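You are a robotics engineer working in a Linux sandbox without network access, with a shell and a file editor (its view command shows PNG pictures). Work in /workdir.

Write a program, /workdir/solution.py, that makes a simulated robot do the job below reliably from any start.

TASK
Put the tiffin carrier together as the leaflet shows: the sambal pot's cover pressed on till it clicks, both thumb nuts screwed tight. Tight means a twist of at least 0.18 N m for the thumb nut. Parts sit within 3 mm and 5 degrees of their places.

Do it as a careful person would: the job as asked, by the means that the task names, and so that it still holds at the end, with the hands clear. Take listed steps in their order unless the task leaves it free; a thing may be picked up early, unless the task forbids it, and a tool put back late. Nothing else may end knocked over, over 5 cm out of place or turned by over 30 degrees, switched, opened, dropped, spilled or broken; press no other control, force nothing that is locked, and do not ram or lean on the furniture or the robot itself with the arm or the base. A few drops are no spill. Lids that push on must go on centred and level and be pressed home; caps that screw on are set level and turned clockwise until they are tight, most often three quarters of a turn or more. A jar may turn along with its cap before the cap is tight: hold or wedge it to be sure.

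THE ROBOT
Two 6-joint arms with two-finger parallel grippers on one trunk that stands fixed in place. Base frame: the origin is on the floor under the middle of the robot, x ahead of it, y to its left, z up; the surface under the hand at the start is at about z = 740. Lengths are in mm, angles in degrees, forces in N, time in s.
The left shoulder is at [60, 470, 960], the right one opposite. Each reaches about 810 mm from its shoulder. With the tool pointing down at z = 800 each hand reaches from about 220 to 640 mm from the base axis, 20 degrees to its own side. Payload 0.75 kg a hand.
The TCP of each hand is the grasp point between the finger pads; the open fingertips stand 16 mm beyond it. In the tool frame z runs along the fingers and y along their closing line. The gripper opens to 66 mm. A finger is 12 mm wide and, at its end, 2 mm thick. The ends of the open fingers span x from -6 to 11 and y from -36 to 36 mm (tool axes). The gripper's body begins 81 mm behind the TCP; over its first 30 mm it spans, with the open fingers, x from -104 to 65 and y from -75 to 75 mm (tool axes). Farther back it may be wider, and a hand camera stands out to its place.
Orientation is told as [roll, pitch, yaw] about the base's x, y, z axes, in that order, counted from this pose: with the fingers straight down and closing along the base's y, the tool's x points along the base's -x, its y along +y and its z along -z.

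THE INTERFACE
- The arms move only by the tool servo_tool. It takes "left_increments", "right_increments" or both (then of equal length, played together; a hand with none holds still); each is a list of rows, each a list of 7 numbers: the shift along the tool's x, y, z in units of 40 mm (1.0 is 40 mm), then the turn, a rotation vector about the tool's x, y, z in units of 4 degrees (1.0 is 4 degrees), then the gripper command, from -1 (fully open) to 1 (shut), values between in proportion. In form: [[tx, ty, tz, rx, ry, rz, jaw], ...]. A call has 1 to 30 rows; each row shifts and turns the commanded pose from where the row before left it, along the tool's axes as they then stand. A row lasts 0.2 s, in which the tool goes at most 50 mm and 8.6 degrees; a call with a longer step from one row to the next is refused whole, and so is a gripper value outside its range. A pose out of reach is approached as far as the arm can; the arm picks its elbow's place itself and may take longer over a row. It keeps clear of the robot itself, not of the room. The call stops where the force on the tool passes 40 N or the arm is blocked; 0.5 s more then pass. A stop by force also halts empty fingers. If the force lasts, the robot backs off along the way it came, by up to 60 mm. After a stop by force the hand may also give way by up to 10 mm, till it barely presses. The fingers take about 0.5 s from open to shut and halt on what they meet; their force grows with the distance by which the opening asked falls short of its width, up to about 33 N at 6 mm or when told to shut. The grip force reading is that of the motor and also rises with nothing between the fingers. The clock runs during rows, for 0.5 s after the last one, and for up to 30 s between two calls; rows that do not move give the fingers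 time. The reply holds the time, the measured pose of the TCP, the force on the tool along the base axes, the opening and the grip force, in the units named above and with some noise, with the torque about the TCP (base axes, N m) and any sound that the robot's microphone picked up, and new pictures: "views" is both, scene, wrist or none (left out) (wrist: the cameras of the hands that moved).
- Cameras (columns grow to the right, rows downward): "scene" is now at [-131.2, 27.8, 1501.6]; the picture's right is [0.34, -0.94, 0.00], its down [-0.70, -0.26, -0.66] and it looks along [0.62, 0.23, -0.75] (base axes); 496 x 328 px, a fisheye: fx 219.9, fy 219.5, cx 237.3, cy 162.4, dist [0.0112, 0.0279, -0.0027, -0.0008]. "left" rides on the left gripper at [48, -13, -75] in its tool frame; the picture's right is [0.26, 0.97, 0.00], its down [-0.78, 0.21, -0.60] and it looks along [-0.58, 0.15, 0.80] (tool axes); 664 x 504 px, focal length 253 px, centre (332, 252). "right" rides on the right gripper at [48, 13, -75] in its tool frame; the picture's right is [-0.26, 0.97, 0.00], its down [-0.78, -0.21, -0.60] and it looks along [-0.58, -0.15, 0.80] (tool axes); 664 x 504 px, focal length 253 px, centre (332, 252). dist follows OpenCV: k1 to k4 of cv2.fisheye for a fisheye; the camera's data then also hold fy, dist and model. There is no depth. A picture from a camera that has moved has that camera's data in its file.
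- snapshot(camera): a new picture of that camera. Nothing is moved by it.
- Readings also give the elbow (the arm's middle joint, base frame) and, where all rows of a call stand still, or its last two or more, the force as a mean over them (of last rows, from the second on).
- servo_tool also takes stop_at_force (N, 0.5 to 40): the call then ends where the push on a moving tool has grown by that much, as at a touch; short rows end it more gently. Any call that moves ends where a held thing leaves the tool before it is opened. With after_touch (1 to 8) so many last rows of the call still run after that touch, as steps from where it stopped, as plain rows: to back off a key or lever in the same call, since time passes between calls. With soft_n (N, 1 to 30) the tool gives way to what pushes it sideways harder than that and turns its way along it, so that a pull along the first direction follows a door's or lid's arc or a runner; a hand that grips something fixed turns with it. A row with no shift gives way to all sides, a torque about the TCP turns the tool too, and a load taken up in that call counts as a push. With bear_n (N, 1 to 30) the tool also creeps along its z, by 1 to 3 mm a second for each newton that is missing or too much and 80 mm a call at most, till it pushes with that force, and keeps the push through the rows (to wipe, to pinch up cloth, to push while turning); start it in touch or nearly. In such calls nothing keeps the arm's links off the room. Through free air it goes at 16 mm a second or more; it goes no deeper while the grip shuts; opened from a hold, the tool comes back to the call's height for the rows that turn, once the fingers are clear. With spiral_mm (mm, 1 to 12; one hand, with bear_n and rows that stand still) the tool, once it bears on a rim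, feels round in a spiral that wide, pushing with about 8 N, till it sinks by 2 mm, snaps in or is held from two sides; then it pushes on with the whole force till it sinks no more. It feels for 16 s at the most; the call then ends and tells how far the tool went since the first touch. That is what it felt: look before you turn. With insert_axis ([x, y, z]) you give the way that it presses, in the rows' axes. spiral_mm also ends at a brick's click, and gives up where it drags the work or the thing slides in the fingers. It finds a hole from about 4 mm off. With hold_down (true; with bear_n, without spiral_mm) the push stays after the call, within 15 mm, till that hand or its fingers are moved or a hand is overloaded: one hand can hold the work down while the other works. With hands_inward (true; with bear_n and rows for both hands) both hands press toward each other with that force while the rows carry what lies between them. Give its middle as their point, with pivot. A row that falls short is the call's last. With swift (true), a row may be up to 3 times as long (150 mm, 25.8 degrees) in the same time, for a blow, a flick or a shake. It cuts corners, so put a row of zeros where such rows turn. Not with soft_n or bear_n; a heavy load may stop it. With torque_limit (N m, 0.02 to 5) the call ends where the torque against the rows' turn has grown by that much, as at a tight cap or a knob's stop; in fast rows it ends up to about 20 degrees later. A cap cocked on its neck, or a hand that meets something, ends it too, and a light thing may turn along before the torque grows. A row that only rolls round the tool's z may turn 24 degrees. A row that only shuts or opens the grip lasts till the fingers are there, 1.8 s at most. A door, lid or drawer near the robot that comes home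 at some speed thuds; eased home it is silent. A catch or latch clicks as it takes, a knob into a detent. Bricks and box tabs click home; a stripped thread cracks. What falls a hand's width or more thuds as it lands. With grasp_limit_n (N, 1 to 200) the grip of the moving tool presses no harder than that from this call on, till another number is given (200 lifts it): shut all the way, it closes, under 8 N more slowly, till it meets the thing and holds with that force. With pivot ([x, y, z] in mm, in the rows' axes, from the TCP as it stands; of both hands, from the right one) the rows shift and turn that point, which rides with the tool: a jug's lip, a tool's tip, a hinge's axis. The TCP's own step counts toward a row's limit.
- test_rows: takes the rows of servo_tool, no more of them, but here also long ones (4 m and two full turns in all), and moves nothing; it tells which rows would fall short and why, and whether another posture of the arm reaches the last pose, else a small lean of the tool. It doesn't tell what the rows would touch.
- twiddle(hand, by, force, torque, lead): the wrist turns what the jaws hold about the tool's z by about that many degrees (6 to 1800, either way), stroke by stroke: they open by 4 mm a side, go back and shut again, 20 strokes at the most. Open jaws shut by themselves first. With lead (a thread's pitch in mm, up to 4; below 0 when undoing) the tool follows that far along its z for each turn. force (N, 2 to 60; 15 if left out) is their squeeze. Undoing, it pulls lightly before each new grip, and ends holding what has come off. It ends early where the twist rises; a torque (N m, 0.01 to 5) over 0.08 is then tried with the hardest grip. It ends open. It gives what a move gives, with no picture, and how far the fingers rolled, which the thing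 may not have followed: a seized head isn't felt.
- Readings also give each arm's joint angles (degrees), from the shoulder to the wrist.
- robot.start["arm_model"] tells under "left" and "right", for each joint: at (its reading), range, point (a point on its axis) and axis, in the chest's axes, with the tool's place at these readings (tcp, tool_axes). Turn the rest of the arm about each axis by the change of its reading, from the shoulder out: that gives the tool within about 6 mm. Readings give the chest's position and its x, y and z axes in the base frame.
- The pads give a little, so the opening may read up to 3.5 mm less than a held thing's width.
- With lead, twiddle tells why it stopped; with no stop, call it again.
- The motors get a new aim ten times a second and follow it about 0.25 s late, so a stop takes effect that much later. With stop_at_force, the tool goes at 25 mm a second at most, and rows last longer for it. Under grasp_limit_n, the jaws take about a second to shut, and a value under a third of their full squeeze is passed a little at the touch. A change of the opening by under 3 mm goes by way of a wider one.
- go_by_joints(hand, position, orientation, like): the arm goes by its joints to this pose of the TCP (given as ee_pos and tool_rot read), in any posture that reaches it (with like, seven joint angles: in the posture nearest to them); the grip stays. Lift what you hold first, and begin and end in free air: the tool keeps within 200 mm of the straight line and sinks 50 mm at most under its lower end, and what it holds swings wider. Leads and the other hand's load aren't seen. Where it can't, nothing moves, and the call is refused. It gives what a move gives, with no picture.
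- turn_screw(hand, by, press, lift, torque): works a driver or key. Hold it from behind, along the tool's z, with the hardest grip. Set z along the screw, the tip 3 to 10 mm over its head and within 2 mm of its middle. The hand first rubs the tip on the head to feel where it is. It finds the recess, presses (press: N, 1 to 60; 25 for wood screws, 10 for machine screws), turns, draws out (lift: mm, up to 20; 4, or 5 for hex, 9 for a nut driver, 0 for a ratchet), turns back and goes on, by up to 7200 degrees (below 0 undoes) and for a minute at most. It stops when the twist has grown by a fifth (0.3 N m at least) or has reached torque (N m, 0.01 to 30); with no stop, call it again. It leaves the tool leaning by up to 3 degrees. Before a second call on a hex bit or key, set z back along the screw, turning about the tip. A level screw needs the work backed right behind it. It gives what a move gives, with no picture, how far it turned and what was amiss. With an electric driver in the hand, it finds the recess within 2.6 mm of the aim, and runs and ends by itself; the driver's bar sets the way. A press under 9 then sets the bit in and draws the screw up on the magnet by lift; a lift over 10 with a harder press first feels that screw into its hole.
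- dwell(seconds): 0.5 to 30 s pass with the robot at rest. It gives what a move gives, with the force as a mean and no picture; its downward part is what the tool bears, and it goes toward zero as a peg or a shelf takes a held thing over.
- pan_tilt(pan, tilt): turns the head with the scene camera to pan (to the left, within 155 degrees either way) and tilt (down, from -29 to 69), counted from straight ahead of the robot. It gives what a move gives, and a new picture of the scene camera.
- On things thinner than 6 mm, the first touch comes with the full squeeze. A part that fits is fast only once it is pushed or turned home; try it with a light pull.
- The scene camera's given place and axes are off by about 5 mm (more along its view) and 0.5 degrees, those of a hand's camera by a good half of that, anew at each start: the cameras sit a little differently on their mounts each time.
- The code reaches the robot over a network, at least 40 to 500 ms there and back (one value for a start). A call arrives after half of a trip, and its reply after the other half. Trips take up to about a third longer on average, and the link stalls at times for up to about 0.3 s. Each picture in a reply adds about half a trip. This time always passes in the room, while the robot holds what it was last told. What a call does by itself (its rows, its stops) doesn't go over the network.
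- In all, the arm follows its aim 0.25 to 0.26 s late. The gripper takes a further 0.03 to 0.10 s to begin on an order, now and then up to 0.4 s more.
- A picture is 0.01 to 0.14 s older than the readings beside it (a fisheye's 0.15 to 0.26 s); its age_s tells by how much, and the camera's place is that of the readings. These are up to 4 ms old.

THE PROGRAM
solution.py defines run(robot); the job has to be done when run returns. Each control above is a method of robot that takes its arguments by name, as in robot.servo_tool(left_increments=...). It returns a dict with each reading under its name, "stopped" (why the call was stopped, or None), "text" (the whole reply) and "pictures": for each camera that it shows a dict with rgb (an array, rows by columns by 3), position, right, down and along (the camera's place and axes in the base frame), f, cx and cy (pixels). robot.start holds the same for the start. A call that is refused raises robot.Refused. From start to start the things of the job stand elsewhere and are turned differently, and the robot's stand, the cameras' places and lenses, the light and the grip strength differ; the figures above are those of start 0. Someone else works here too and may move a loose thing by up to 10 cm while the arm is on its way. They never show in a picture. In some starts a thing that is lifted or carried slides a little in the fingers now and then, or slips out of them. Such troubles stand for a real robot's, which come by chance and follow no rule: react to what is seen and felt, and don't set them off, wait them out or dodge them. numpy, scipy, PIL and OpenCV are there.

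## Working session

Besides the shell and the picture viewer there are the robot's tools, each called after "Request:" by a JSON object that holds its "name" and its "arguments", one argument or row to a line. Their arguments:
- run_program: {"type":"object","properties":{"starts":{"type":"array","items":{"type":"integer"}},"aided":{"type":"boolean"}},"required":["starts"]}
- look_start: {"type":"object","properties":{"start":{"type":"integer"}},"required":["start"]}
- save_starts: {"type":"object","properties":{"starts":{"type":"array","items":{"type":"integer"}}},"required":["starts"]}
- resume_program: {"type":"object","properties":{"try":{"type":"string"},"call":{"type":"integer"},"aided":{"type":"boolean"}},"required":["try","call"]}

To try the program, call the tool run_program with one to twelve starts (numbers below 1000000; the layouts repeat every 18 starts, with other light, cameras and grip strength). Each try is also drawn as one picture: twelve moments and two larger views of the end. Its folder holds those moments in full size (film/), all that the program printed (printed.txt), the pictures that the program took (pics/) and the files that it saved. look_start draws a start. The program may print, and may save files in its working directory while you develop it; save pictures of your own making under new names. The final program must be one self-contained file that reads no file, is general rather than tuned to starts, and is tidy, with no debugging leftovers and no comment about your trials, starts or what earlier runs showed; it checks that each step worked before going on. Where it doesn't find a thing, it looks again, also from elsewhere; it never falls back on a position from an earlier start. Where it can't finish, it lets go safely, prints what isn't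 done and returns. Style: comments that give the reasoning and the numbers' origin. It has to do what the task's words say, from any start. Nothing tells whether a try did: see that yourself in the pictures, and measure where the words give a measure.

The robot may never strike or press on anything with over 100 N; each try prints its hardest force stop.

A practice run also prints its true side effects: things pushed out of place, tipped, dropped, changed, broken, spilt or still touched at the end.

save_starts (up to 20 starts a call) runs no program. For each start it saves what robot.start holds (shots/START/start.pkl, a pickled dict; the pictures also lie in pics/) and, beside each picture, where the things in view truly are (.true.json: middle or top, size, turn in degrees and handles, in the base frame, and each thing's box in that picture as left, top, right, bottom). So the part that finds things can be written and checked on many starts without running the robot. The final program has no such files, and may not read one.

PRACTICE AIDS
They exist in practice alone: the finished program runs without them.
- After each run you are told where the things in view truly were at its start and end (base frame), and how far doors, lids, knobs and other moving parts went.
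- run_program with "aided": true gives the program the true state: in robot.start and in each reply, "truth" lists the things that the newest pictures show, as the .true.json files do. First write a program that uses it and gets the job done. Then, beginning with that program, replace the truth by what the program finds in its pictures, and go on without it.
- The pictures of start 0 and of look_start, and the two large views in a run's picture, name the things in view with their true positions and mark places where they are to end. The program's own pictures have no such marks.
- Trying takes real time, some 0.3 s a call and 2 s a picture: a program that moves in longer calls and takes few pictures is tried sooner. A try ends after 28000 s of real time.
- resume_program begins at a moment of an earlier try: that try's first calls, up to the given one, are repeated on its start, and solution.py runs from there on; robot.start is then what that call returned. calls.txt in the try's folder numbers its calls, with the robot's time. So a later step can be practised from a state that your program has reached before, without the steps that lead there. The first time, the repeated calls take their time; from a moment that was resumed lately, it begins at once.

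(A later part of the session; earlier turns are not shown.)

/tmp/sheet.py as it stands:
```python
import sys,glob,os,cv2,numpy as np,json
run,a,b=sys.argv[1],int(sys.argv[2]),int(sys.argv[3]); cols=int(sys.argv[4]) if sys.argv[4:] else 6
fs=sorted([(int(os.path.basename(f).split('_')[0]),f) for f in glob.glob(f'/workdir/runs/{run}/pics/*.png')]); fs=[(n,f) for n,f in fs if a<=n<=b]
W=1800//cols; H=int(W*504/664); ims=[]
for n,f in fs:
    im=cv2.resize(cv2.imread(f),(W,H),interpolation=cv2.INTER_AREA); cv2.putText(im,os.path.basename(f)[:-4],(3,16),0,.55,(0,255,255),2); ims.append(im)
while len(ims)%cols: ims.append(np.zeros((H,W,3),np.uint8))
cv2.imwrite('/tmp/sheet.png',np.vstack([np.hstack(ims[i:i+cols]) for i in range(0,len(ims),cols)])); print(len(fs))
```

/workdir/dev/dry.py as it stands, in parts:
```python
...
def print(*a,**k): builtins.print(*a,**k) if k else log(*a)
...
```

View /tmp/sheet.png

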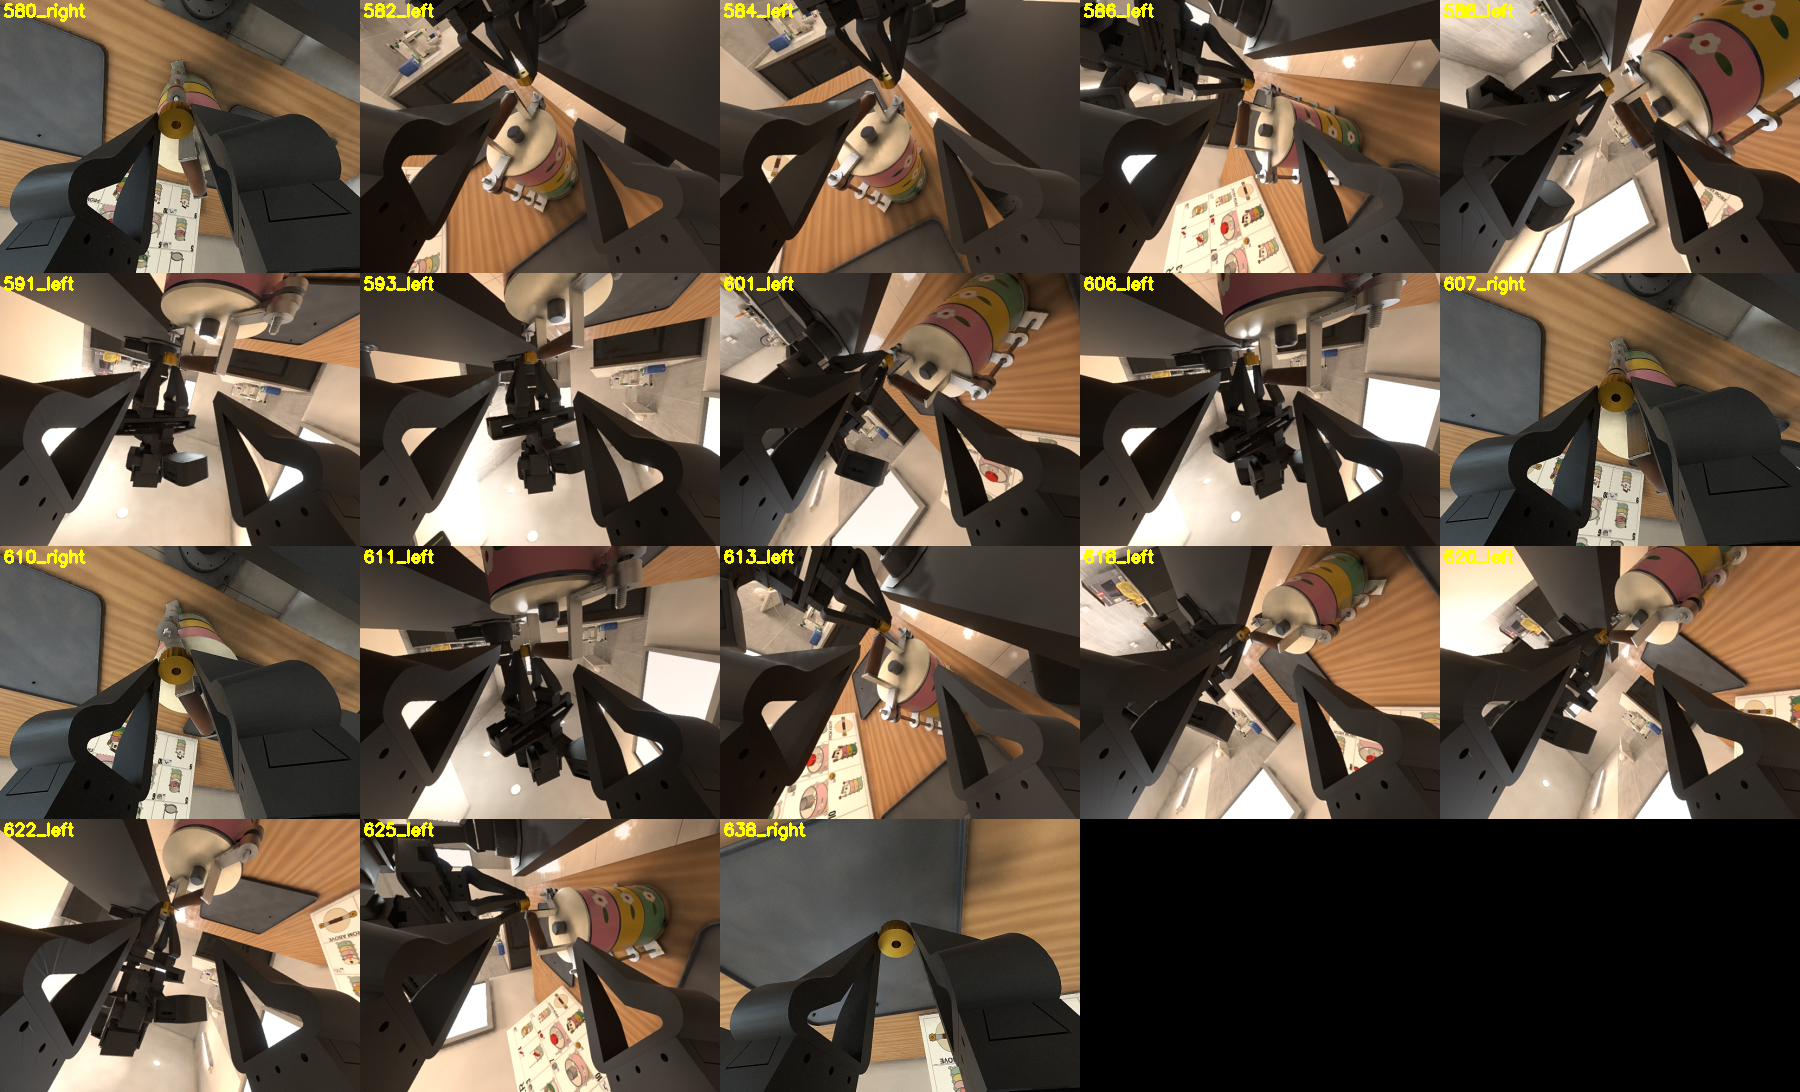

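```bash
cd /workdir/runs; ls 026_start73/pics | grep png | sort -n | awk -F_ '$1>640{printf "%s ", $1}' | cut -c1-1500; grep go_by 026_start73/calls.txt | awk '{printf "%s:%s ", $1,$2}'; python3 /tmp/sheet.py 026_start73 830 935 6
```

```text
650 652 654 656 658 660 663 667 669 671 673 675 677 679 683 686 691 696 699 701 706 708 710 712 725 726 729 730 732 736 739 741 743 747 752 753 756 757 759 764 770 772 774 783 784 790 818 823 827 831 839 842 844 847 849 851 853 855 863 866 867 870 872 874 876 880 882 886 896 897 900 901 903 906 908 910 912 916 917 920 921 923 925 931 933 938 946 947 949 951 953 955 957 961 962 965 966 968 970 972 974 976 994 996 998 1000 1002 1004 1006 1010 1012 1014 1016 1018 1020 1022 1025 1030 1032 1034 1036 1038 1047 1049 1051 1053 1055 1057 1059 1063 1065 1067 1069 1071 1073 1075 1078 1083 1087 1089 1092 1097 1106 1108 1110 1112 1114 1116 1118 1122 1124 1126 1128 1130 1132 1134 1139 1145 1147 1151 1154 1158 1167 1169 1171 1173 1175 1177 1179 1183 1185 1187 1189 1191 1193 1195 1198 1204 1206 1208 1210 1213 1222 1224 1226 1228 1230 1232 1234 1238 1240 1242 1244 1246 1248 1250 1255 1257 1261 1265 1267 1273 1286 1288 1290 1292 1294 1296 1298 1302 1304 1306 1308 1310 1312 1314 1320 1322 1328 1330 1335 1341 
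1:0.9 2:1.8 573:1158.9 574:1159.9 916:1842.7 917:1843.8 924:1860.3 925:1861.3 976:1963.0 977:1964.0 1034:2069.4 1035:2070.5 1094:2186.0 1095:2187.0 1148:2289.0 1149:2290.0 1207:2410.5 1208:2411.4 1274:2531.4 1275:2532.4 36
```

View /tmp/sheet.png

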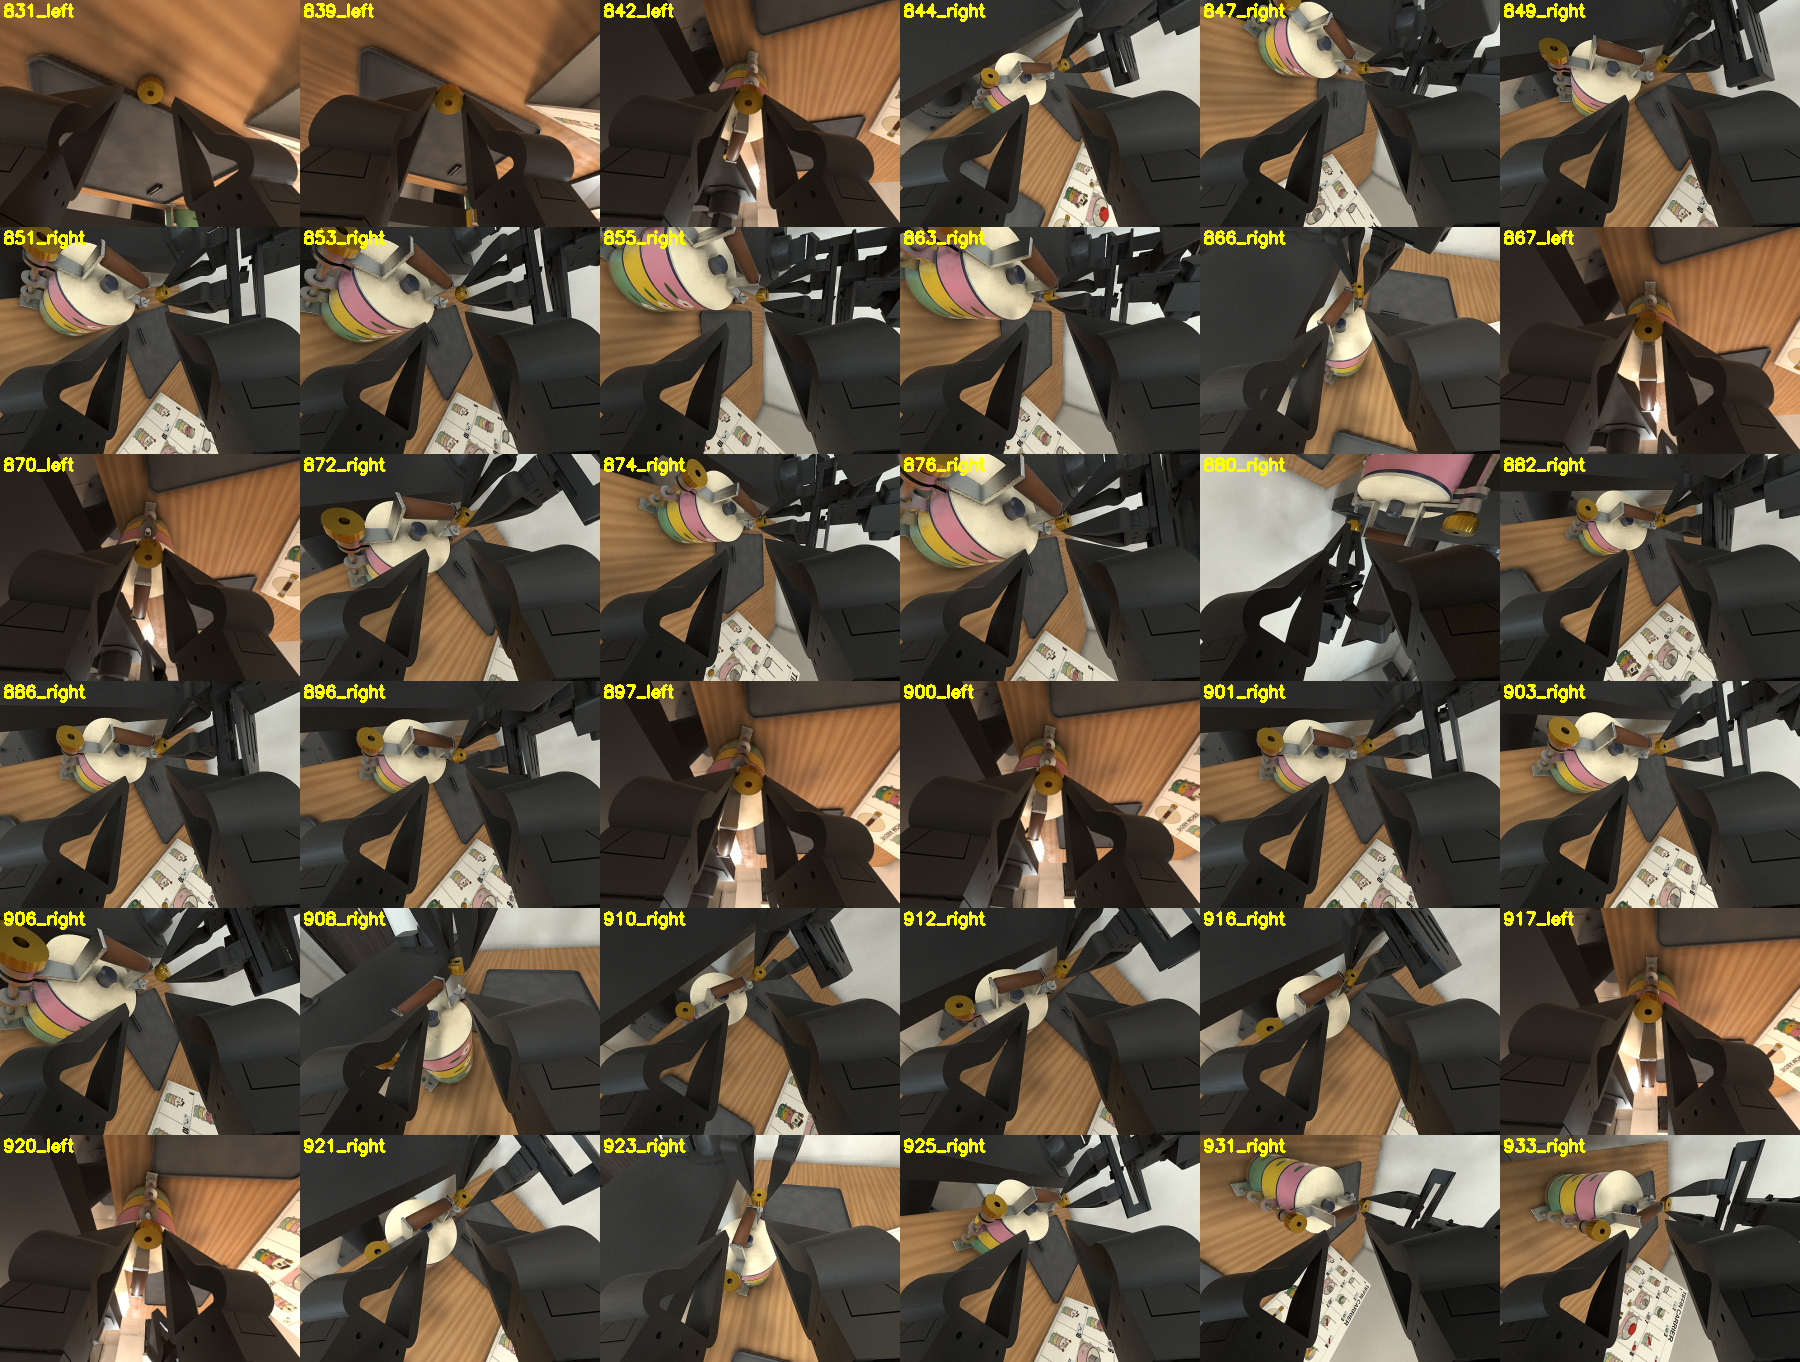

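```bash
cd /workdir; for r in 023 024; do d=$(ls -d runs/${r}_* | head -1); echo == $d; sed -n '/^def mate/,/^def is_seated/p' $d/solution.py; done; diff <(sed -n '/^def start_nut/,/^def wrist_friction/p' runs/024_start39/solution.py) <(sed -n '/^def start_nut/,/^def wrist_friction/p' src/80_job.py); ls dev /tmp/*.py; cat /tmp/nut.py
```

```text
== runs/023_start37
def mate(room, arm, joint):
    """Starts the held thing into its joint.  The arm scatters by about as much as there is play,
    so a try may end on the edge: then the thing is lifted, measured anew and tried again."""
    bases, depth = landmarks(room, joint.base), min(joint.meets, 7)
    carry(room, arm, joint.goal(joint.shown + 15))
    for attempt in range(12):
        arm.steer(joint.goal(joint.shown) @ inverse(arm.grip), touching=attempt > 0)
        room.stir()
        study(room, arm, bases, joint.points, 0.25 + joint.play / 8, 1 if attempt else 2.5)
        room.make_way(arm, joint.shown - joint.meets + depth, 0)
        enter(arm, joint.goal(joint.meets), joint.points.mean(0), depth)
        log('   ARM', joint.offsets().ravel() - [0, 0, joint.meets] * len(joint.points))
        if joint.offsets()[:, 2].max() < joint.meets - 2:
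            # The arm has sunk, but the thing may have stayed behind and slid in the fingers.
            room.stir()
            study(room, arm, bases[:1], joint.points, 0.8, 1, 1)
            off = joint.offsets()
            log('   SEEN', off.ravel() - [0, 0, joint.meets] * len(joint.points))
            if off[:, 2].max() < joint.meets - 2.5 and np.hypot(*off[:, :2].T).max() < 3.5:
                return
        room.make_way(arm, 0, joint.shown - joint.meets + depth)
        arm.steer(shift(z=12) @ arm.tcp, touching=True)
    raise Trouble(f"the {joint.thing.name} does not go into its place")


def is_seated(room, joint):
== runs/024_start39
def mate(room, arm, joint):
    """Starts the held thing into its joint.  The arm scatters by about as much as there is play,
    so a try may end on the edge: then the thing is lifted, measured anew and tried again."""
    bases, depth = landmarks(room, joint.base), min(joint.meets, 7)
    carry(room, arm, joint.goal(joint.shown + 15))
    for attempt in range(12):
        arm.steer(joint.goal(joint.shown) @ inverse(arm.grip), touching=attempt > 0)
        room.stir()
        study(room, arm, bases, joint.points, 0.25 + joint.play / 8, 1 if attempt else 2.5)
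        room.make_way(arm, joint.shown - joint.meets + depth, 0)
        enter(arm, joint.goal(joint.meets), joint.points.mean(0), depth)
        log('   ARM', joint.offsets().ravel() - [0, 0, joint.meets] * len(joint.points))
        if joint.offsets()[:, 2].max() < joint.meets - 2:
            # The arm has sunk, but the thing may have stayed behind and slid in the fingers.
            room.stir()
            study(room, arm, bases[:1], joint.points, 0.8, 1, 1)
            off = joint.offsets()
            log('   SEEN', off.ravel() - [0, 0, joint.meets] * len(joint.points))
            if off[:, 2].max() < joint.meets - 2.5 and np.hypot(*off[:, :2].T).max() < 3.5:
                return
        room.make_way(arm, 0, joint.shown - joint.meets + depth)
        arm.steer(shift(z=12) @ arm.tcp, touching=True)
    raise Trouble(f"the {joint.thing.name} does not go into its place")


def is_seated(room, joint):
22c22
<     for stroke in range(int((nut.seat[2, 3] - NUT_SEAT - 0.7) / PITCH * 180 / SWING)):
---
>     for _ in range(int((nut.seat[2, 3] - NUT_SEAT - 0.7) / PITCH * 180 / SWING)):
24c24
<         log('   stroke', stroke, 'twist %.3f' % arm.twist, arm.width, arm.reply[arm.side + '_finger_force'])
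---
>         log('   stroke', 'twist %.3f' % arm.twist, arm.width, arm.reply[arm.side + '_finger_force'])
/tmp/a.py
/tmp/b.py
/tmp/before.py
/tmp/c.py
/tmp/c4.py
/tmp/c5.py
/tmp/cal.py
/tmp/crop.py
/tmp/d10.py
/tmp/d5.py
/tmp/drylib.py
/tmp/ed.py
/tmp/f.py
/tmp/final.py
/tmp/l1.py
/tmp/l2.py
/tmp/l3.py
/tmp/l4.py
/tmp/leaf.py
/tmp/ms.py
/tmp/nut.py
/tmp/p1.py
/tmp/p2.py
/tmp/p3.py
/tmp/p4.py
/tmp/seat.py
/tmp/sheet.py
/tmp/solution_v9.py
/tmp/t.py
/tmp/t1.py
/tmp/t10.py
/tmp/t11.py
/tmp/t12.py
/tmp/t13.py
/tmp/t2.py
/tmp/t3.py
/tmp/t4.py
/tmp/t5.py
/tmp/t6.py
/tmp/t7.py
/tmp/t8.py
/tmp/t9.py
/tmp/tg.py
/tmp/tidy.py
/tmp/v1.py

dev:
__pycache__
aid.py
base.py
build.py
cal.py
dry.py
faults.py
final.py
fit.py
geo.py
h.py
kin.py
main.py
mods.py
mont.py
odd.sh
off.py
probe1.py
probe2.py
probe3.py
probe4.py
probe5.py
probe6.py
probe7.py
replay.py
show.py
zoom.py
import glob,re,sys,numpy as np
def v(l): return np.array(re.search(r'\[(.*?)\]',l).group(1).split(),float)
R=[]
for f in sorted(glob.glob('runs/%s_*/log.txt'%sys.argv[1])):
    on=False; cur=None
    for l in open(f):
        if l.startswith('DONE fitting the tiffin handle'): on=True
        if not on: continue
        if l.startswith('   settled'): cur=dict(f=f[5:16],s=v(l),ok=0,seen=None); R.append(cur)
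        if l.startswith('   entered'): cur['e']=v(l)
        if l.startswith('   ARM'): cur['a']=v(l)
        if l.startswith('   SEEN'): cur['seen']=v(l)
        if l.startswith('   NUT at'): cur['ok']=1
for ok in (1,0):
    print('ok',ok)
    for r in R:
        if r['ok']==ok and 'a' in r and (ok or not r['f'].endswith(('39','53'))): print(r['f'],'settle',r['s'][:3],'enter',r['e'][:3],'r %.1f'%np.hypot(*r['e'][:2]),'seen',r['seen'])
```

```bash
cd /workdir; python3 /tmp/nut.py 023; echo; python3 /tmp/nut.py 024; for d in runs/023_* runs/024_*; do echo $d $(grep -c TROUBLE $d/log.txt) $(awk '/DONE fitting the tiffin handle/{on=1} on&&/^   settled/{n++} END{print n}' $d/log.txt) $(grep "PRINT Trouble" $d/log.txt | grep -i "nut" | cut -c14-90 | sort | uniq -c | tr '\n' ';'); done
```

```text
ok 1
023_start37 settle [-0.17 -0.48  0.33] enter [-0.8  -1.57  2.71] r 1.8 seen [-0.32 -0.38 -3.94]
023_start37 settle [ 0.14 -0.13 -1.88] enter [ 0.59 -1.    3.49] r 1.2 seen [-0.27  1.18 -3.55]
023_start38 settle [ 0.56 -0.01  0.59] enter [0.3  0.1  3.56] r 0.3 seen [-0.53  0.37 -3.69]
023_start38 settle [-0.    0.4   0.64] enter [-0.67 -0.12  2.85] r 0.7 seen [ 0.44 -0.81 -4.19]
023_start40 settle [0.35 0.27 0.18] enter [1.   0.21 4.88] r 1.0 seen [ 0.06 -1.4  -4.43]
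023_start40 settle [ 0.17  0.09 -0.36] enter [-0.03  0.43  3.66] r 0.4 seen [-0.35 -0.37 -3.26]
023_start47 settle [ 0.42 -0.29  2.76] enter [-0.73  0.16  2.55] r 0.7 seen [ 0.57  0.07 -3.18]
023_start47 settle [ 0.03 -0.23  0.77] enter [ 0.36 -0.34  3.93] r 0.5 seen [ 0.22  0.92 -3.29]
023_start48 settle [-0.21  0.32 -0.2 ] enter [-0.81 -0.94  2.36] r 1.2 seen [-0.76 -0.77 -5.25]
023_start48 settle [-0.24  0.21  0.42] enter [ 0.34 -0.68  4.21] r 0.8 seen [ 0.    0.99 -3.7 ]
023_start49 settle [ 0.47 -0.23 -1.28] enter [ 0.29 -1.18  3.56] r 1.2 seen [ 0.42 -3.06 -3.2 ]
023_start49 settle [-0.05 -0.31 -0.27] enter [0.37 0.13 4.22] r 0.4 seen [ 0.64  0.94 -4.51]
023_start50 settle [ 0.22 -0.53  0.09] enter [0.07 0.41 5.13] r 0.4 seen [-0.52  1.24 -4.39]
023_start50 settle [-0.28  0.41 -1.17] enter [ 0.66 -0.36  4.85] r 0.8 seen [-0.11  0.02 -4.41]
023_start52 settle [0.21 0.22 1.86] enter [ 0.7  -1.24  3.88] r 1.4 seen [ 0.18  1.01 -3.08]
023_start52 settle [ 0.11 -0.52 -0.4 ] enter [-0.81 -1.1   4.11] r 1.4 seen [ 0.48 -1.38 -4.06]
023_start53 settle [0.15 0.1  1.43] enter [0.16 1.06 3.72] r 1.1 seen [-0.6   0.19 -4.15]
023_start53 settle [ 0.33  0.4  -0.78] enter [-0.05 -0.16  3.07] r 0.2 seen [-0.08  0.11 -4.59]
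023_start58 settle [0.01 0.02 0.38] enter [0.82 0.3  3.07] r 0.9 seen [ 0.08 -0.83 -2.65]
023_start58 settle [0.3  0.09 1.78] enter [-0.17  0.08  3.05] r 0.2 seen [-1.11  1.68 -2.76]
ok 0
023_start37 settle [ 0.2   0.04 -0.05] enter [-0.59  0.64  0.36] r 0.9 seen None
023_start37 settle [-0.04  0.47  1.52] enter [-0.57 -0.33  0.3 ] r 0.7 seen None
023_start37 settle [ 1.54 -0.54  2.34] enter [ 1.25 -1.5   0.49] r 2.0 seen None
023_start37 settle [-0.08  0.43  0.24] enter [0.09 0.75 0.55] r 0.8 seen None
023_start38 settle [-0.14 -0.24 -0.25] enter [ 0.87 -0.27  1.2 ] r 0.9 seen None
023_start38 settle [ 0.24 -0.37  0.62] enter [ 0.83 -1.14  2.27] r 1.4 seen [ 0.58 -1.36  2.11]
023_start38 settle [-0.25  0.4   1.93] enter [0.07 0.38 2.04] r 0.4 seen [ 1.57 -2.1  -0.25]
023_start38 settle [0.37 0.39 1.15] enter [ 0.97 -0.25  1.88] r 1.0 seen None
023_start38 settle [-0.38  0.09 -2.55] enter [-1.42 -0.99  0.67] r 1.7 seen None
023_start38 settle [ 0.16  0.17 -0.41] enter [ 0.54 -0.44  2.92] r 0.7 seen [ 0.4  -0.35 -1.27]
023_start40 settle [ 0.04 -0.11 -1.65] enter [ 1.08 -0.7   1.96] r 1.3 seen None
023_start40 settle [-0.32 -0.5  -0.23] enter [0.38 0.87 0.58] r 0.9 seen None
023_start47 settle [ 0.12  0.05 -2.  ] enter [-0.1   0.49  0.25] r 0.5 seen None
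023_start47 settle [-0.07  0.36 -0.77] enter [-0.59  0.3   0.2 ] r 0.7 seen None
023_start47 settle [ 0.14  0.28 -0.46] enter [-0.02  0.74  1.63] r 0.7 seen None
023_start47 settle [-0.13 -0.45 -1.41] enter [-0.8   1.1   1.06] r 1.4 seen None
023_start47 settle [-0.43  0.32  0.99] enter [-0.18  0.41  2.09] r 0.4 seen [ 1.02  0.35 -1.8 ]
023_start47 settle [-0.21  0.52  0.71] enter [-0.86  0.75  0.55] r 1.1 seen None
023_start48 settle [-0.37 -0.24 -0.93] enter [-0.49 -0.05 -0.92] r 0.5 seen None
023_start48 settle [-0.41 -0.14 -0.5 ] enter [-0.02 -0.35  1.99] r 0.4 seen None
023_start48 settle [-0.07 -0.21  0.69] enter [-0.24 -0.07  2.18] r 0.2 seen [ 0.5   0.73 -1.22]
023_start49 settle [-0.07  0.47  1.7 ] enter [-0.24  0.09  1.11] r 0.3 seen None
023_start49 settle [ 0.18 -0.53  1.23] enter [ 0.74 -1.63  2.58] r 1.8 seen [ 0.9   2.91 -1.37]
023_start50 settle [0.51 0.09 0.05] enter [-0.19 -0.55 -0.68] r 0.6 seen None
023_start50 settle [ 0.1   0.52 -0.42] enter [ 0.63 -0.26  2.35] r 0.7 seen [ 0.4   0.07 -1.57]
023_start50 settle [-0.51  0.01  0.45] enter [-0.15 -0.62  2.77] r 0.6 seen [2.93 0.65 1.17]
023_start50 settle [0.03 0.03 1.44] enter [-0.12 -0.37  0.73] r 0.4 seen None
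023_start52 settle [ 0.15 -0.36  1.72] enter [-0.02  0.22  2.9 ] r 0.2 seen [ 1.02  0.35 -1.42]
023_start58 settle [ 0.36 -0.11  1.42] enter [0.39 0.38 1.83] r 0.5 seen None
023_start58 settle [ 0.33  0.39 -1.44] enter [0.07 1.67 0.89] r 1.7 seen None

ok 1
024_start39 settle [ 0.1  -0.58  0.61] enter [-0.26 -1.62  2.65] r 1.6 seen [-0.59  0.83 -4.81]
024_start39 settle [0.35 0.41 1.06] enter [-0.05  0.99  3.39] r 1.0 seen [-0.08 -0.52 -4.44]
024_start44 settle [0.16 0.1  0.53] enter [-0.11 -0.85  2.25] r 0.9 seen [ 0.32  0.21 -4.03]
024_start44 settle [-0.03 -0.21  0.12] enter [ 0.49 -0.05  2.87] r 0.5 seen [ 1.22  0.01 -2.8 ]
ok 0
024_start44 settle [0.18 0.16 1.13] enter [-0.36  1.08  0.67] r 1.1 seen None
024_start44 settle [ 0.47 -0.05  0.12] enter [ 0.29 -0.16  3.  ] r 0.3 seen [ 1.06  0.3  -1.34]
runs/023_start37 1 6
runs/023_start38 0 8
runs/023_start39 6
runs/023_start40 1 4 1 with setting up the frame: the thumb nut is not to be seen where it should b;
runs/023_start44 6
runs/023_start47 2 8
runs/023_start48 0 5
runs/023_start49 0 4
runs/023_start50 2 6 1 with setting up the frame: the thumb nut is not to be seen where it should b;
runs/023_start52 1 3
runs/023_start53 2 14 1 with starting the second nut: the thumb nut does not go into its place;
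runs/023_start58 0 4
runs/024_start39 1 14 1 with starting the first nut: the thumb nut does not go into its place;
runs/024_start44 0 4
```

```bash
cd /workdir; cat dev/aid.py; cat dev/faults.py; sed -n 1,60p dev/probe7.py
```

```text
# ---- development only: truth-based start ----
import pickle,time,os
np.set_printoptions(precision=2, suppress=True, linewidth=170)
LOG=open('log.txt','w'); TEXT=open('text.txt','w')
def log(*a): print(*a,file=LOG,flush=True)
KINDS={'tiffin frame':FRAME,'green tiffin tier':SLOTTED_TIER,'yellow tiffin tier':PLAIN_TIER,'pink tiffin tier':SEATED_TIER,'tier divider':DIVIDER,'sambal pot':POT,'sambal pot cover':COVER,'tiffin lid':LID,'tiffin handle':HANDLE,'thumb nut':NUT,'black tier tray':TRAY,'black lid tray':TRAY,'tiffin leaflet':LEAFLET}
def truepose(t):
    n=t['name']; y=t['yaw']+(90 if n in('tier divider','black tier tray','black lid tray','tiffin leaflet') else 0)
    T=shift(*t['centre'][:2],t['centre'][2]-t['size'][2]/2 if t['tilt'] else t['foot_top_z'][0])@about(2,y)
    return T@shift(-96.5) if n=='tiffin leaflet' else T
class Spy:
    def __init__(s,robot): s.robot=robot; s.start=robot.start; s.truth={}; s.note(robot.start); s.n=0
    def note(s,r):
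        for t in r.get('truth') or []:
            if t['name']=='thumb nut':
                for k in [k for k,o in s.truth.items() if k[0]=='thumb nut' and np.linalg.norm(np.subtract(o['centre'],t['centre']))<22]: del s.truth[k]
            s.truth[(t['name'],tuple(t['centre']) if t['name']=='thumb nut' else 0)]=t
        s.last=r
    def __getattr__(s,name):
        f=getattr(s.robot,name)
        if name=='Refused': return f
        def g(**k):
            r=f(**k); s.note(r); s.n+=1; print(s.n,name,r['text'].replace('\n',' | '),file=TEXT,flush=True)
            odd=[l for l in r['text'].split('\n') if l and not l.startswith(('left_','right_','chest','head','t:','left joints','right joints'))]
            if odd and name!='snapshot': log('TEXT',s.n,odd)
            return r

        return g
SURVEY_DEV=[(330,300,1010,0,0,0),(430,300,1010,0,5,0),(420,430,1000,-90,-5,0),(440,280,1000,-90,12,0),(400,150,1010,-50,12,0),(330,110,1010,0,0,-15),(480,130,1020,0,15,-15)]
def truth_start(robot):
    room=Room(Spy(robot))
    for a in room.arms: a.anchor()
    for a in room.arms: room.park(a)
    for a in room.arms:
        for x,y,z,yaw,tl,roll in SURVEY_DEV:
            q=a.reach(shift(x,y*a.sign,z)@about(2,yaw*a.sign)@about(1,-tl)@about(0,roll*a.sign)@DOWN)
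            a.follow([q]); room.photograph(a)
        room.park(a)
    for t in room.robot.truth.values():
        th=Thing(t['name'],KINDS[t['name']]); th.stay=Stay(truepose(t),spread(.5,(1.5,1.5,.5) if t['tilt'] else (.3,.3,.5))); room.things.append(th)
    P=room.pictures; room.pictures=[]
    for p in P:
        room.pictures.append(p)
        for th in room.things:
            if th.kind in (SLOTTED_TIER,PLAIN_TIER,SEATED_TIER,LID) and np.linalg.norm(th.pose[:3,3]-p.camera[:3,3])<480 and p.edges_of(th.kind,th.pose,[])[1]>.6: room.sight(p,th)
        p.shelve()
    for k in range(4): room.adjust()
    S=[s for p in room.pictures for s in p.sightings]
    log(len(S),'match %.2f misfit %.1f'%(np.median([s.match for s in S]),np.median([s.misfit for s in S])),*[np.r_[a.offset,to_twist(inverse(a.told_mount)@a.mount)[:3]] for a in room.arms])
    return room
def named(room,key): return [t for t in room.things if t.name.endswith(key)]
import sys,types
def _mod():
    m=types.ModuleType(__name__); m.__dict__.update(globals()); sys.modules[__name__]=m
def _kinds(): return {k:v for k,v in globals().items() if isinstance(v,Kind)}
def resume(run,name,robot):
    room=load(f'/workdir/runs/{run}/{name}.pkl',robot); n=[l for l in open(f'/workdir/runs/{run}/log.txt') if l.startswith('SAVED '+name)][-1]; room.robot.n=int(n.split()[3]); return room
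def save(room,name):
    _mod(); K={id(v):k for k,v in _kinds().items()}; big={id(p.rgb) for p in room.pictures}
    class P(pickle.Pickler):
        def persistent_id(s,o):
            if isinstance(o,Spy): return 'robot'
            if isinstance(o,Adjustment) or id(o) in big or (isinstance(o,dict) and 'rgb' in o and 'position' in o): return 'none'
            return K.get(id(o))
    P(open(name+'.pkl','wb')).dump((room,room.robot.truth)); log('SAVED',name,'call',room.robot.n)
def load(path,robot):
    K=_kinds(); spy=Spy(robot)
    class U(pickle.Unpickler):
        def persistent_load(s,k): return spy if k=='robot' else K.get(k)
        def find_class(s,m,n): return globals()[n] if m==__name__ or m=='<run_path>' else super().find_class(m,n)
    room,tr=U(open(path,'rb')).load(); spy.truth=tr; return room
KEPT=[]
def keep(room,picture,doubts,found):
    im=(255*(picture.rgb/255.)**.7).astype(np.uint8); im=cv2.resize(im,None,fx=1.5,fy=1.5,interpolation=cv2.INTER_CUBIC)
    for th in doubts:
        if not th.stay: continue
        e,_=picture.edges_of(th.kind,th.stay.pose,room.known(th))
        for x in (picture.project(apply(inverse(picture.camera)@th.stay.pose,e[:,:3]))+.5)*1.5-.5: cv2.circle(im,tuple(int(v) for v in np.round(x*16)),12,(0,255,255) if th in found else (255,0,255),-1,cv2.LINE_AA,4)
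    cv2.imwrite('look%03d.jpg'%room.pictures.index(picture),im[::-1,::-1,::-1],[1,88])
REC=open('sights.pkl','wb')
def record(room,p,thing,doubt):
    pickle.dump(dict(n=room.pictures.index(p),side=p.arm.side,reading=p.reading,slip=p.slip,widths=[a.width for a in room.arms],screen=p.screens[0][1],cal=[(a.offset,a.mount) for a in room.arms],name=thing.name,held=bool(thing.holder),T=thing.stay.pose,doubt=doubt,others=[(o.name,o.pose) for o in room.known(thing)]),REC); REC.flush()
def truth(room,thing):
    T=[t for t in room.robot.truth.values() if t['name']==thing.name]; c=apply(thing.pose,(0,0,thing.kind.height/2)); t=min(T,key=lambda t:np.linalg.norm(c-t['centre']))
    return 'true %s yaw %s tilt %s | est %s yaw %.1f tilt %.1f'%(t['centre'],t['yaw'],t['tilt'],c.round(1),heading(thing.pose),tilt(thing.pose))
_play=Arm.play; STIFF=open('stiff.txt','w')
def _p(self,*a,**k):
    _play(self,*a,**k); r=self.reply; T=self.tcp_at(self.reading); F=np.array(r[self.side+'_wrist_force']); M=np.array(r[self.side+'_ft_torque'])+np.cross(T[:3,3]/1000,F)
    J=np.degrees(jacobian(self.shoulder,self.reading)); print(self.sign,*np.round(np.r_[self.reading,self.command-self.reading,J[:3].T@F/1000+J[3:].T@M],3),file=STIFF,flush=True)
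Arm.play=_p
# ---- development only: faults made on purpose, to test the recoveries ----
FRAMES=[(485,-21),(489,-38),(496,44),(458,-64),(431,-37),(453,127),(455,-40),(492,24),(369,-22),(413,-20),(451,9),(448,24),(379,-41),(366,72),(460,-53),(593,-46),(427,59),(455,110)]
def state(room,*keys):
    return [(t['name'],t['centre'],t['yaw'],t['tilt']) for t in room.robot.truth.values() if any(t['name'].endswith(k) for k in keys)]
def drop(room,thing,height,roll=0,aside=0):
    way=choose_grasp(room,thing,thing.pose,thing.pose,HOVER,room.arms)
    if not way: log('DROP no grasp',thing.name); return
    arm,grasp=way; pick(room,arm,thing,grasp); rest=room.floor_at(thing.pose[:3,3]); room.park(arm.other)
    for r in (roll,-roll):
        T=level(thing.pose); T[2,3]=rest+height; T=T@shift(0,aside,0)@about(0,r)@inverse(arm.grip)
        if arm.reach(T) is not None and Clearance(arm,arm.width,room.shapes(thing)).of_hand(T)>3: break
    arm.steer(T,touching=True); arm.let_go(); arm.set_opening(min(grasp.width+12,OPEN)); arm.steer(shift(z=60)@arm.tcp,touching=True); arm.set_opening(OPEN)
    thing.stay.pose=shift(*thing.pose[:2,3],rest)@about(2,heading(thing.pose))
    room.robot.snapshot(camera=arm.side); room.robot.snapshot(camera='scene')
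    log('DROPPED',thing.name,height,roll,'at',thing.pose[:3,3],state(room,thing.name))
def shove(room,dx,dy,turn):
    site,before=room.site,room.frame.pose.copy()
    others=cKDTree(np.vstack([apply(T,k.points) for k,T in room.shapes(room.frame,*room.fitted)]))
    room.site=max((shift(*about(2,a)[:2,:2]@(dx,dy))@site@about(2,turn) for a in range(-60,61,10)),key=lambda T:min(25,*[others.query(apply(from_twist(to_twist(T@inverse(site))*f)@site,FRAME.points[::3]))[0].min() for f in (.5,1)]))
    log('SHOVE to',room.site[:3,3],heading(room.site)); draw_back(room); room.site=site
    room.robot.snapshot(camera='scene'); log('SHOVED',state(room,'frame','tier'))
    room.frame.stay.pose=before; room.stir()
PLANS={ # layout: (steps to do, {step: fault})
 3:('H',0),0:('H',1),12:('H',1),
 1:('D',(60,0,0)),8:('D',(25,0,0)),5:('D',(30,40,40)),11:('D',(30,40,-40)),
 2:('C',(3,90,0,15)),9:('C',(6,95,0,-20)),4:('C',(10,85,0,10)),
 7:('D',(45,0,0)),14:('H',0)}
_attempt2=attempt; STEP=[0]; PLAN_=[None]
class Over(BaseException): pass
def attempt(room,task,needs,action):
    k=STEP[0]; STEP[0]+=1; mode,arg=PLAN_[0]; th=lambda key:named(room,key)[0]
    def once(fault,then):
        def act():
            if not room.failures:
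                fault(); raise Trouble('made on purpose')
            then()
        return act
    def finish():
        withdraw(room); rng=np.random.default_rng(len(room.pictures))
        for thing in [t for t in room.known(room.frame,*room.fitted) if t.kind in (NUT,POT,COVER,LID)]+[t for t in room.known(*room.fitted) if t.kind in TINTS][:1]:
            try: drop(room,thing,int(rng.uniform(15,70)))
            except Trouble: log('TROUBLE drop',traceback.format_exc(-3)); withdraw(room)
        raise Over
    if mode=='H' and k==2:
        h=th('handle'); j=on_rods(h,room.frame,153.5,0)
        def go():
            arm,goal=fetch(room,h,j.goal(),j.shown+20,room.arms); j.turn_like(goal); log('FETCHED',truth(room,h)); carry(room,arm,j.goal(j.shown+15)); study(room,arm,[room.frame],j.points,1); log('CARRIED',truth(room,h)); put_away(room,arm)
        _attempt2(room,'handle test',[h],once(lambda:drop(room,h,*((60,0) if not arg else (18,45))),go)); finish()
    if mode=='D' and k==3:
        _attempt2(room,task,needs,once(lambda:drop(room,th('divider'),*arg),action)); finish()
    if mode=='C' and k==arg[0]:
        r=_attempt2(room,task,needs,once(lambda:shove(room,*arg[1:]),action if k<10 else lambda:None))
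        if k<6: finish()
        raise Over
    if mode=='C' and k==12: raise Over
    if mode=='N' and k==12: raise Over
    return _attempt2(room,task,needs,action)
def run(robot):
    spy=Spy(robot); f=next((t['centre'][:2] for t in spy.truth.values() if t['name']=='tiffin frame'),None) or FORCE
    n=int(np.linalg.norm(np.subtract(FRAMES,f),axis=1).argmin()); PLAN_[0]=PLANS[n]; log('PLAN',n,PLANS[n])
    with contextlib.suppress(Over): _run(spy)
import traceback
def run(robot):
  try:
    room=truth_start(robot)
    N=lambda k:named(room,k)[0]; O=[(0,0,0)]
    frame=N('frame'); place_frame(room,frame)
    fit(room,on_rods(N('green tiffin tier'),frame,4,43.5))
    fit(room,Joint(N('divider'),N('green tiffin tier'),shift(z=4.3)@about(2,90),[(50,0,0),(-50,0,0)],31,55,.6))
    fit(room,on_rods(N('yellow tiffin tier'),frame,50,43.5))
    fit(room,on_rods(N('pink tiffin tier'),frame,96,43.5))
    fit(room,Joint(N('pot'),N('pink tiffin tier'),shift(z=5.5),O,6.6,40,.6))
    fit(room,Joint(N('cover'),N('pot'),shift(z=23.5),O,6.5,25,.3))
    press_cover(room,N('cover'))
    fit(room,on_rods(N('lid'),frame,141.5,7))
    fit(room,on_rods(N('handle'),frame,153.5,0))
    for nut,x in pairing(room,frame.pose,named(room,'nut'),(69,-69))[1]: screw(room,nut,N('lid'),x)
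  except Exception: log(traceback.format_exc())
```

```bash
cd /workdir/runs; cat > /tmp/gb.py <<'EOF'
import sys,glob,os
# picture number of the last snapshot before each anchor
for run in sys.argv[1:]:
    C=[l.split() for l in open(f'/workdir/runs/{run}/calls.txt')]
    P=sorted(int(os.path.basename(f).split('_')[0]) for f in glob.glob(f'/workdir/runs/{run}/pics/*.png')); P=[p for p in P if p>0]
    k=0; out=[]; prev=''
    for c in C:
        if c[3]=='snapshot': k+=1
        if c[3]=='go_by_joints' and prev!='go_by_joints' and k: out.append((int(c[0]),float(c[1]),P[k-1]))
        prev=c[3]
    print(run,len(P),k,out)
EOF
python3 /tmp/gb.py 026_start{73,74,75,76,77,78,80,81,82,83}; python3 /tmp/sheet.py 026_start73 925 957 4
```

```text
026_start73 366 366 [(573, 1158.9, 625), (916, 1842.7, 976), (924, 1860.3, 976), (976, 1963.0, 1038), (1034, 2069.4, 1097), (1094, 2186.0, 1158), (1148, 2289.0, 1213), (1207, 2410.5, 1273), (1274, 2531.4, 1341)]
026_start74 301 301 [(585, 1174.8, 636), (705, 1409.7, 759), (777, 1554.2, 833), (838, 1668.9, 895), (894, 1771.1, 952), (951, 1883.3, 1011), (1012, 1998.0, 1073), (1074, 2116.1, 1136)]
026_start75 575 575 [(541, 994.9, 587), (909, 1668.2, 968), (1034, 1871.5, 1072), (1132, 2025.2, 1168), (1234, 2188.3, 1297), (1332, 2370.8, 1396), (1430, 2519.4, 1496), (1528, 2670.6, 1595), (1626, 2823.3, 1694), (1724, 2976.6, 1793), (1822, 3128.8, 1892)]
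026_start76 575 575 [(101, 210.8, 121), (763, 1359.9, 817), (867, 1532.9, 924), (927, 1661.6, 978), (970, 1761.0, 1022), (1118, 2031.6, 1180), (1169, 2121.9, 1232), (1302, 2359.8, 1367), (1319, 2392.7, 1367), (1324, 2402.0, 1367), (1329, 2408.0, 1367), (1392, 2512.1, 1458), (1513, 2708.4, 1580), (1641, 2921.8, 1710), (1734, 3074.8, 1804), (1850, 3261.6, 1921)]
026_start77 456 456 [(931, 1671.7, 989), (1000, 1782.2, 1044), (1060, 1880.4, 1102), (1131, 1996.4, 1193), (1206, 2122.7, 1247), (1312, 2295.1, 1376), (1418, 2473.6, 1484), (1495, 2602.2, 1540), (1597, 2782.1, 1665), (1671, 2904.1, 1740), (1731, 3011.8, 1801)]
026_start78 220 220 [(652, 1455.3, 706), (700, 1563.4, 756), (1062, 2341.9, 1129)]
026_start80 279 279 [(173, 353.3, 204), (474, 895.4, 518), (526, 979.9, 574), (758, 1481.6, 815), (820, 1636.4, 879), (1289, 2470.4, 1356)]
026_start81 419 419 [(544, 1007.2, 588), (646, 1176.2, 696), (744, 1337.9, 797), (842, 1499.2, 897), (940, 1654.8, 997), (1038, 1812.5, 1097), (1136, 1971.9, 1196), (1234, 2128.1, 1296)]
026_start82 296 296 [(808, 1548.4, 865), (819, 1568.4, 865), (824, 1575.1, 865), (831, 1588.5, 865), (920, 1748.6, 979), (983, 1875.8, 1044), (1044, 1999.2, 1106), (1139, 2167.7, 1203)]
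026_start83 227 227 [(98, 222.0, 119), (740, 1398.6, 795), (1165, 2105.7, 1227)]
11
```

View /tmp/sheet.png

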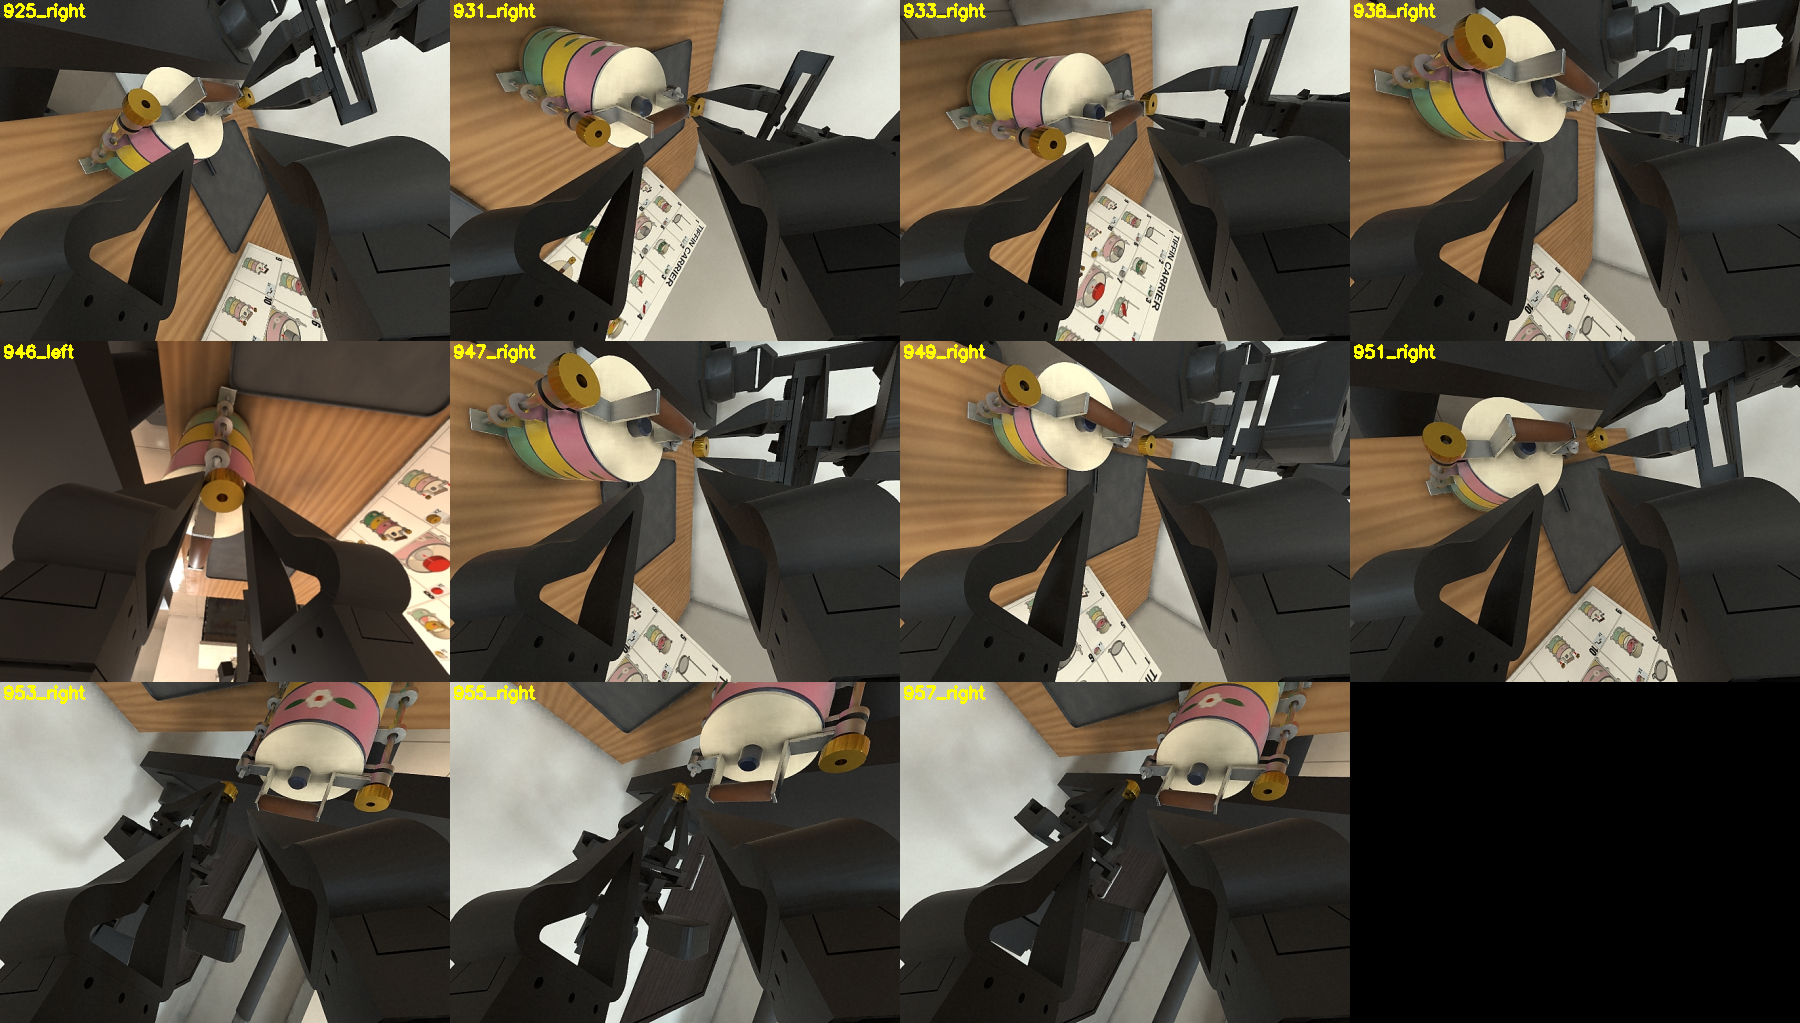

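```bash
python3 /tmp/sheet.py 026_start73 961 1000 4; cp /tmp/sheet.png /tmp/sheet1.png; python3 /tmp/sheet.py 026_start81 560 625 5; sed -n '905,926p' /workdir/runs/026_start73/calls.txt | tr '\n' ';'; echo; sed -n '525,546p' /workdir/runs/026_start81/calls.txt | tr '\n' ';'
```

```text
13
16
905 1819.6 s snapshot;906 1822.8 s servo_tool;907 1823.0 s snapshot;908 1826.0 s servo_tool;909 1826.3 s snapshot;910 1829.2 s servo_tool;911 1829.4 s snapshot;912 1837.0 s servo_tool;913 1837.3 s snapshot;914 1840.7 s servo_tool;915 1841.0 s snapshot;916 1842.7 s go_by_joints;917 1843.8 s go_by_joints;918 1845.3 s servo_tool;919 1846.8 s servo_tool;920 1851.1 s servo_tool;921 1852.4 s servo_tool;922 1853.9 s servo_tool;923 1859.3 s servo_tool;924 1860.3 s go_by_joints;925 1861.3 s go_by_joints;926 1863.4 s servo_tool;
525 970.3 s servo_tool;526 972.2 s servo_tool;527 977.1 s servo_tool;528 977.2 s snapshot;529 977.8 s snapshot;530 982.1 s servo_tool;531 986.1 s servo_tool;532 990.0 s servo_tool;533 993.6 s servo_tool;534 994.7 s servo_tool;535 995.7 s servo_tool;536 995.9 s snapshot;537 997.7 s servo_tool;538 999.4 s servo_tool;539 999.5 s snapshot;540 1001.1 s servo_tool;541 1002.5 s servo_tool;542 1004.2 s servo_tool;543 1006.3 s servo_tool;544 1007.2 s go_by_joints;545 1008.0 s go_by_joints;546 1009.4 s servo_tool;
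```

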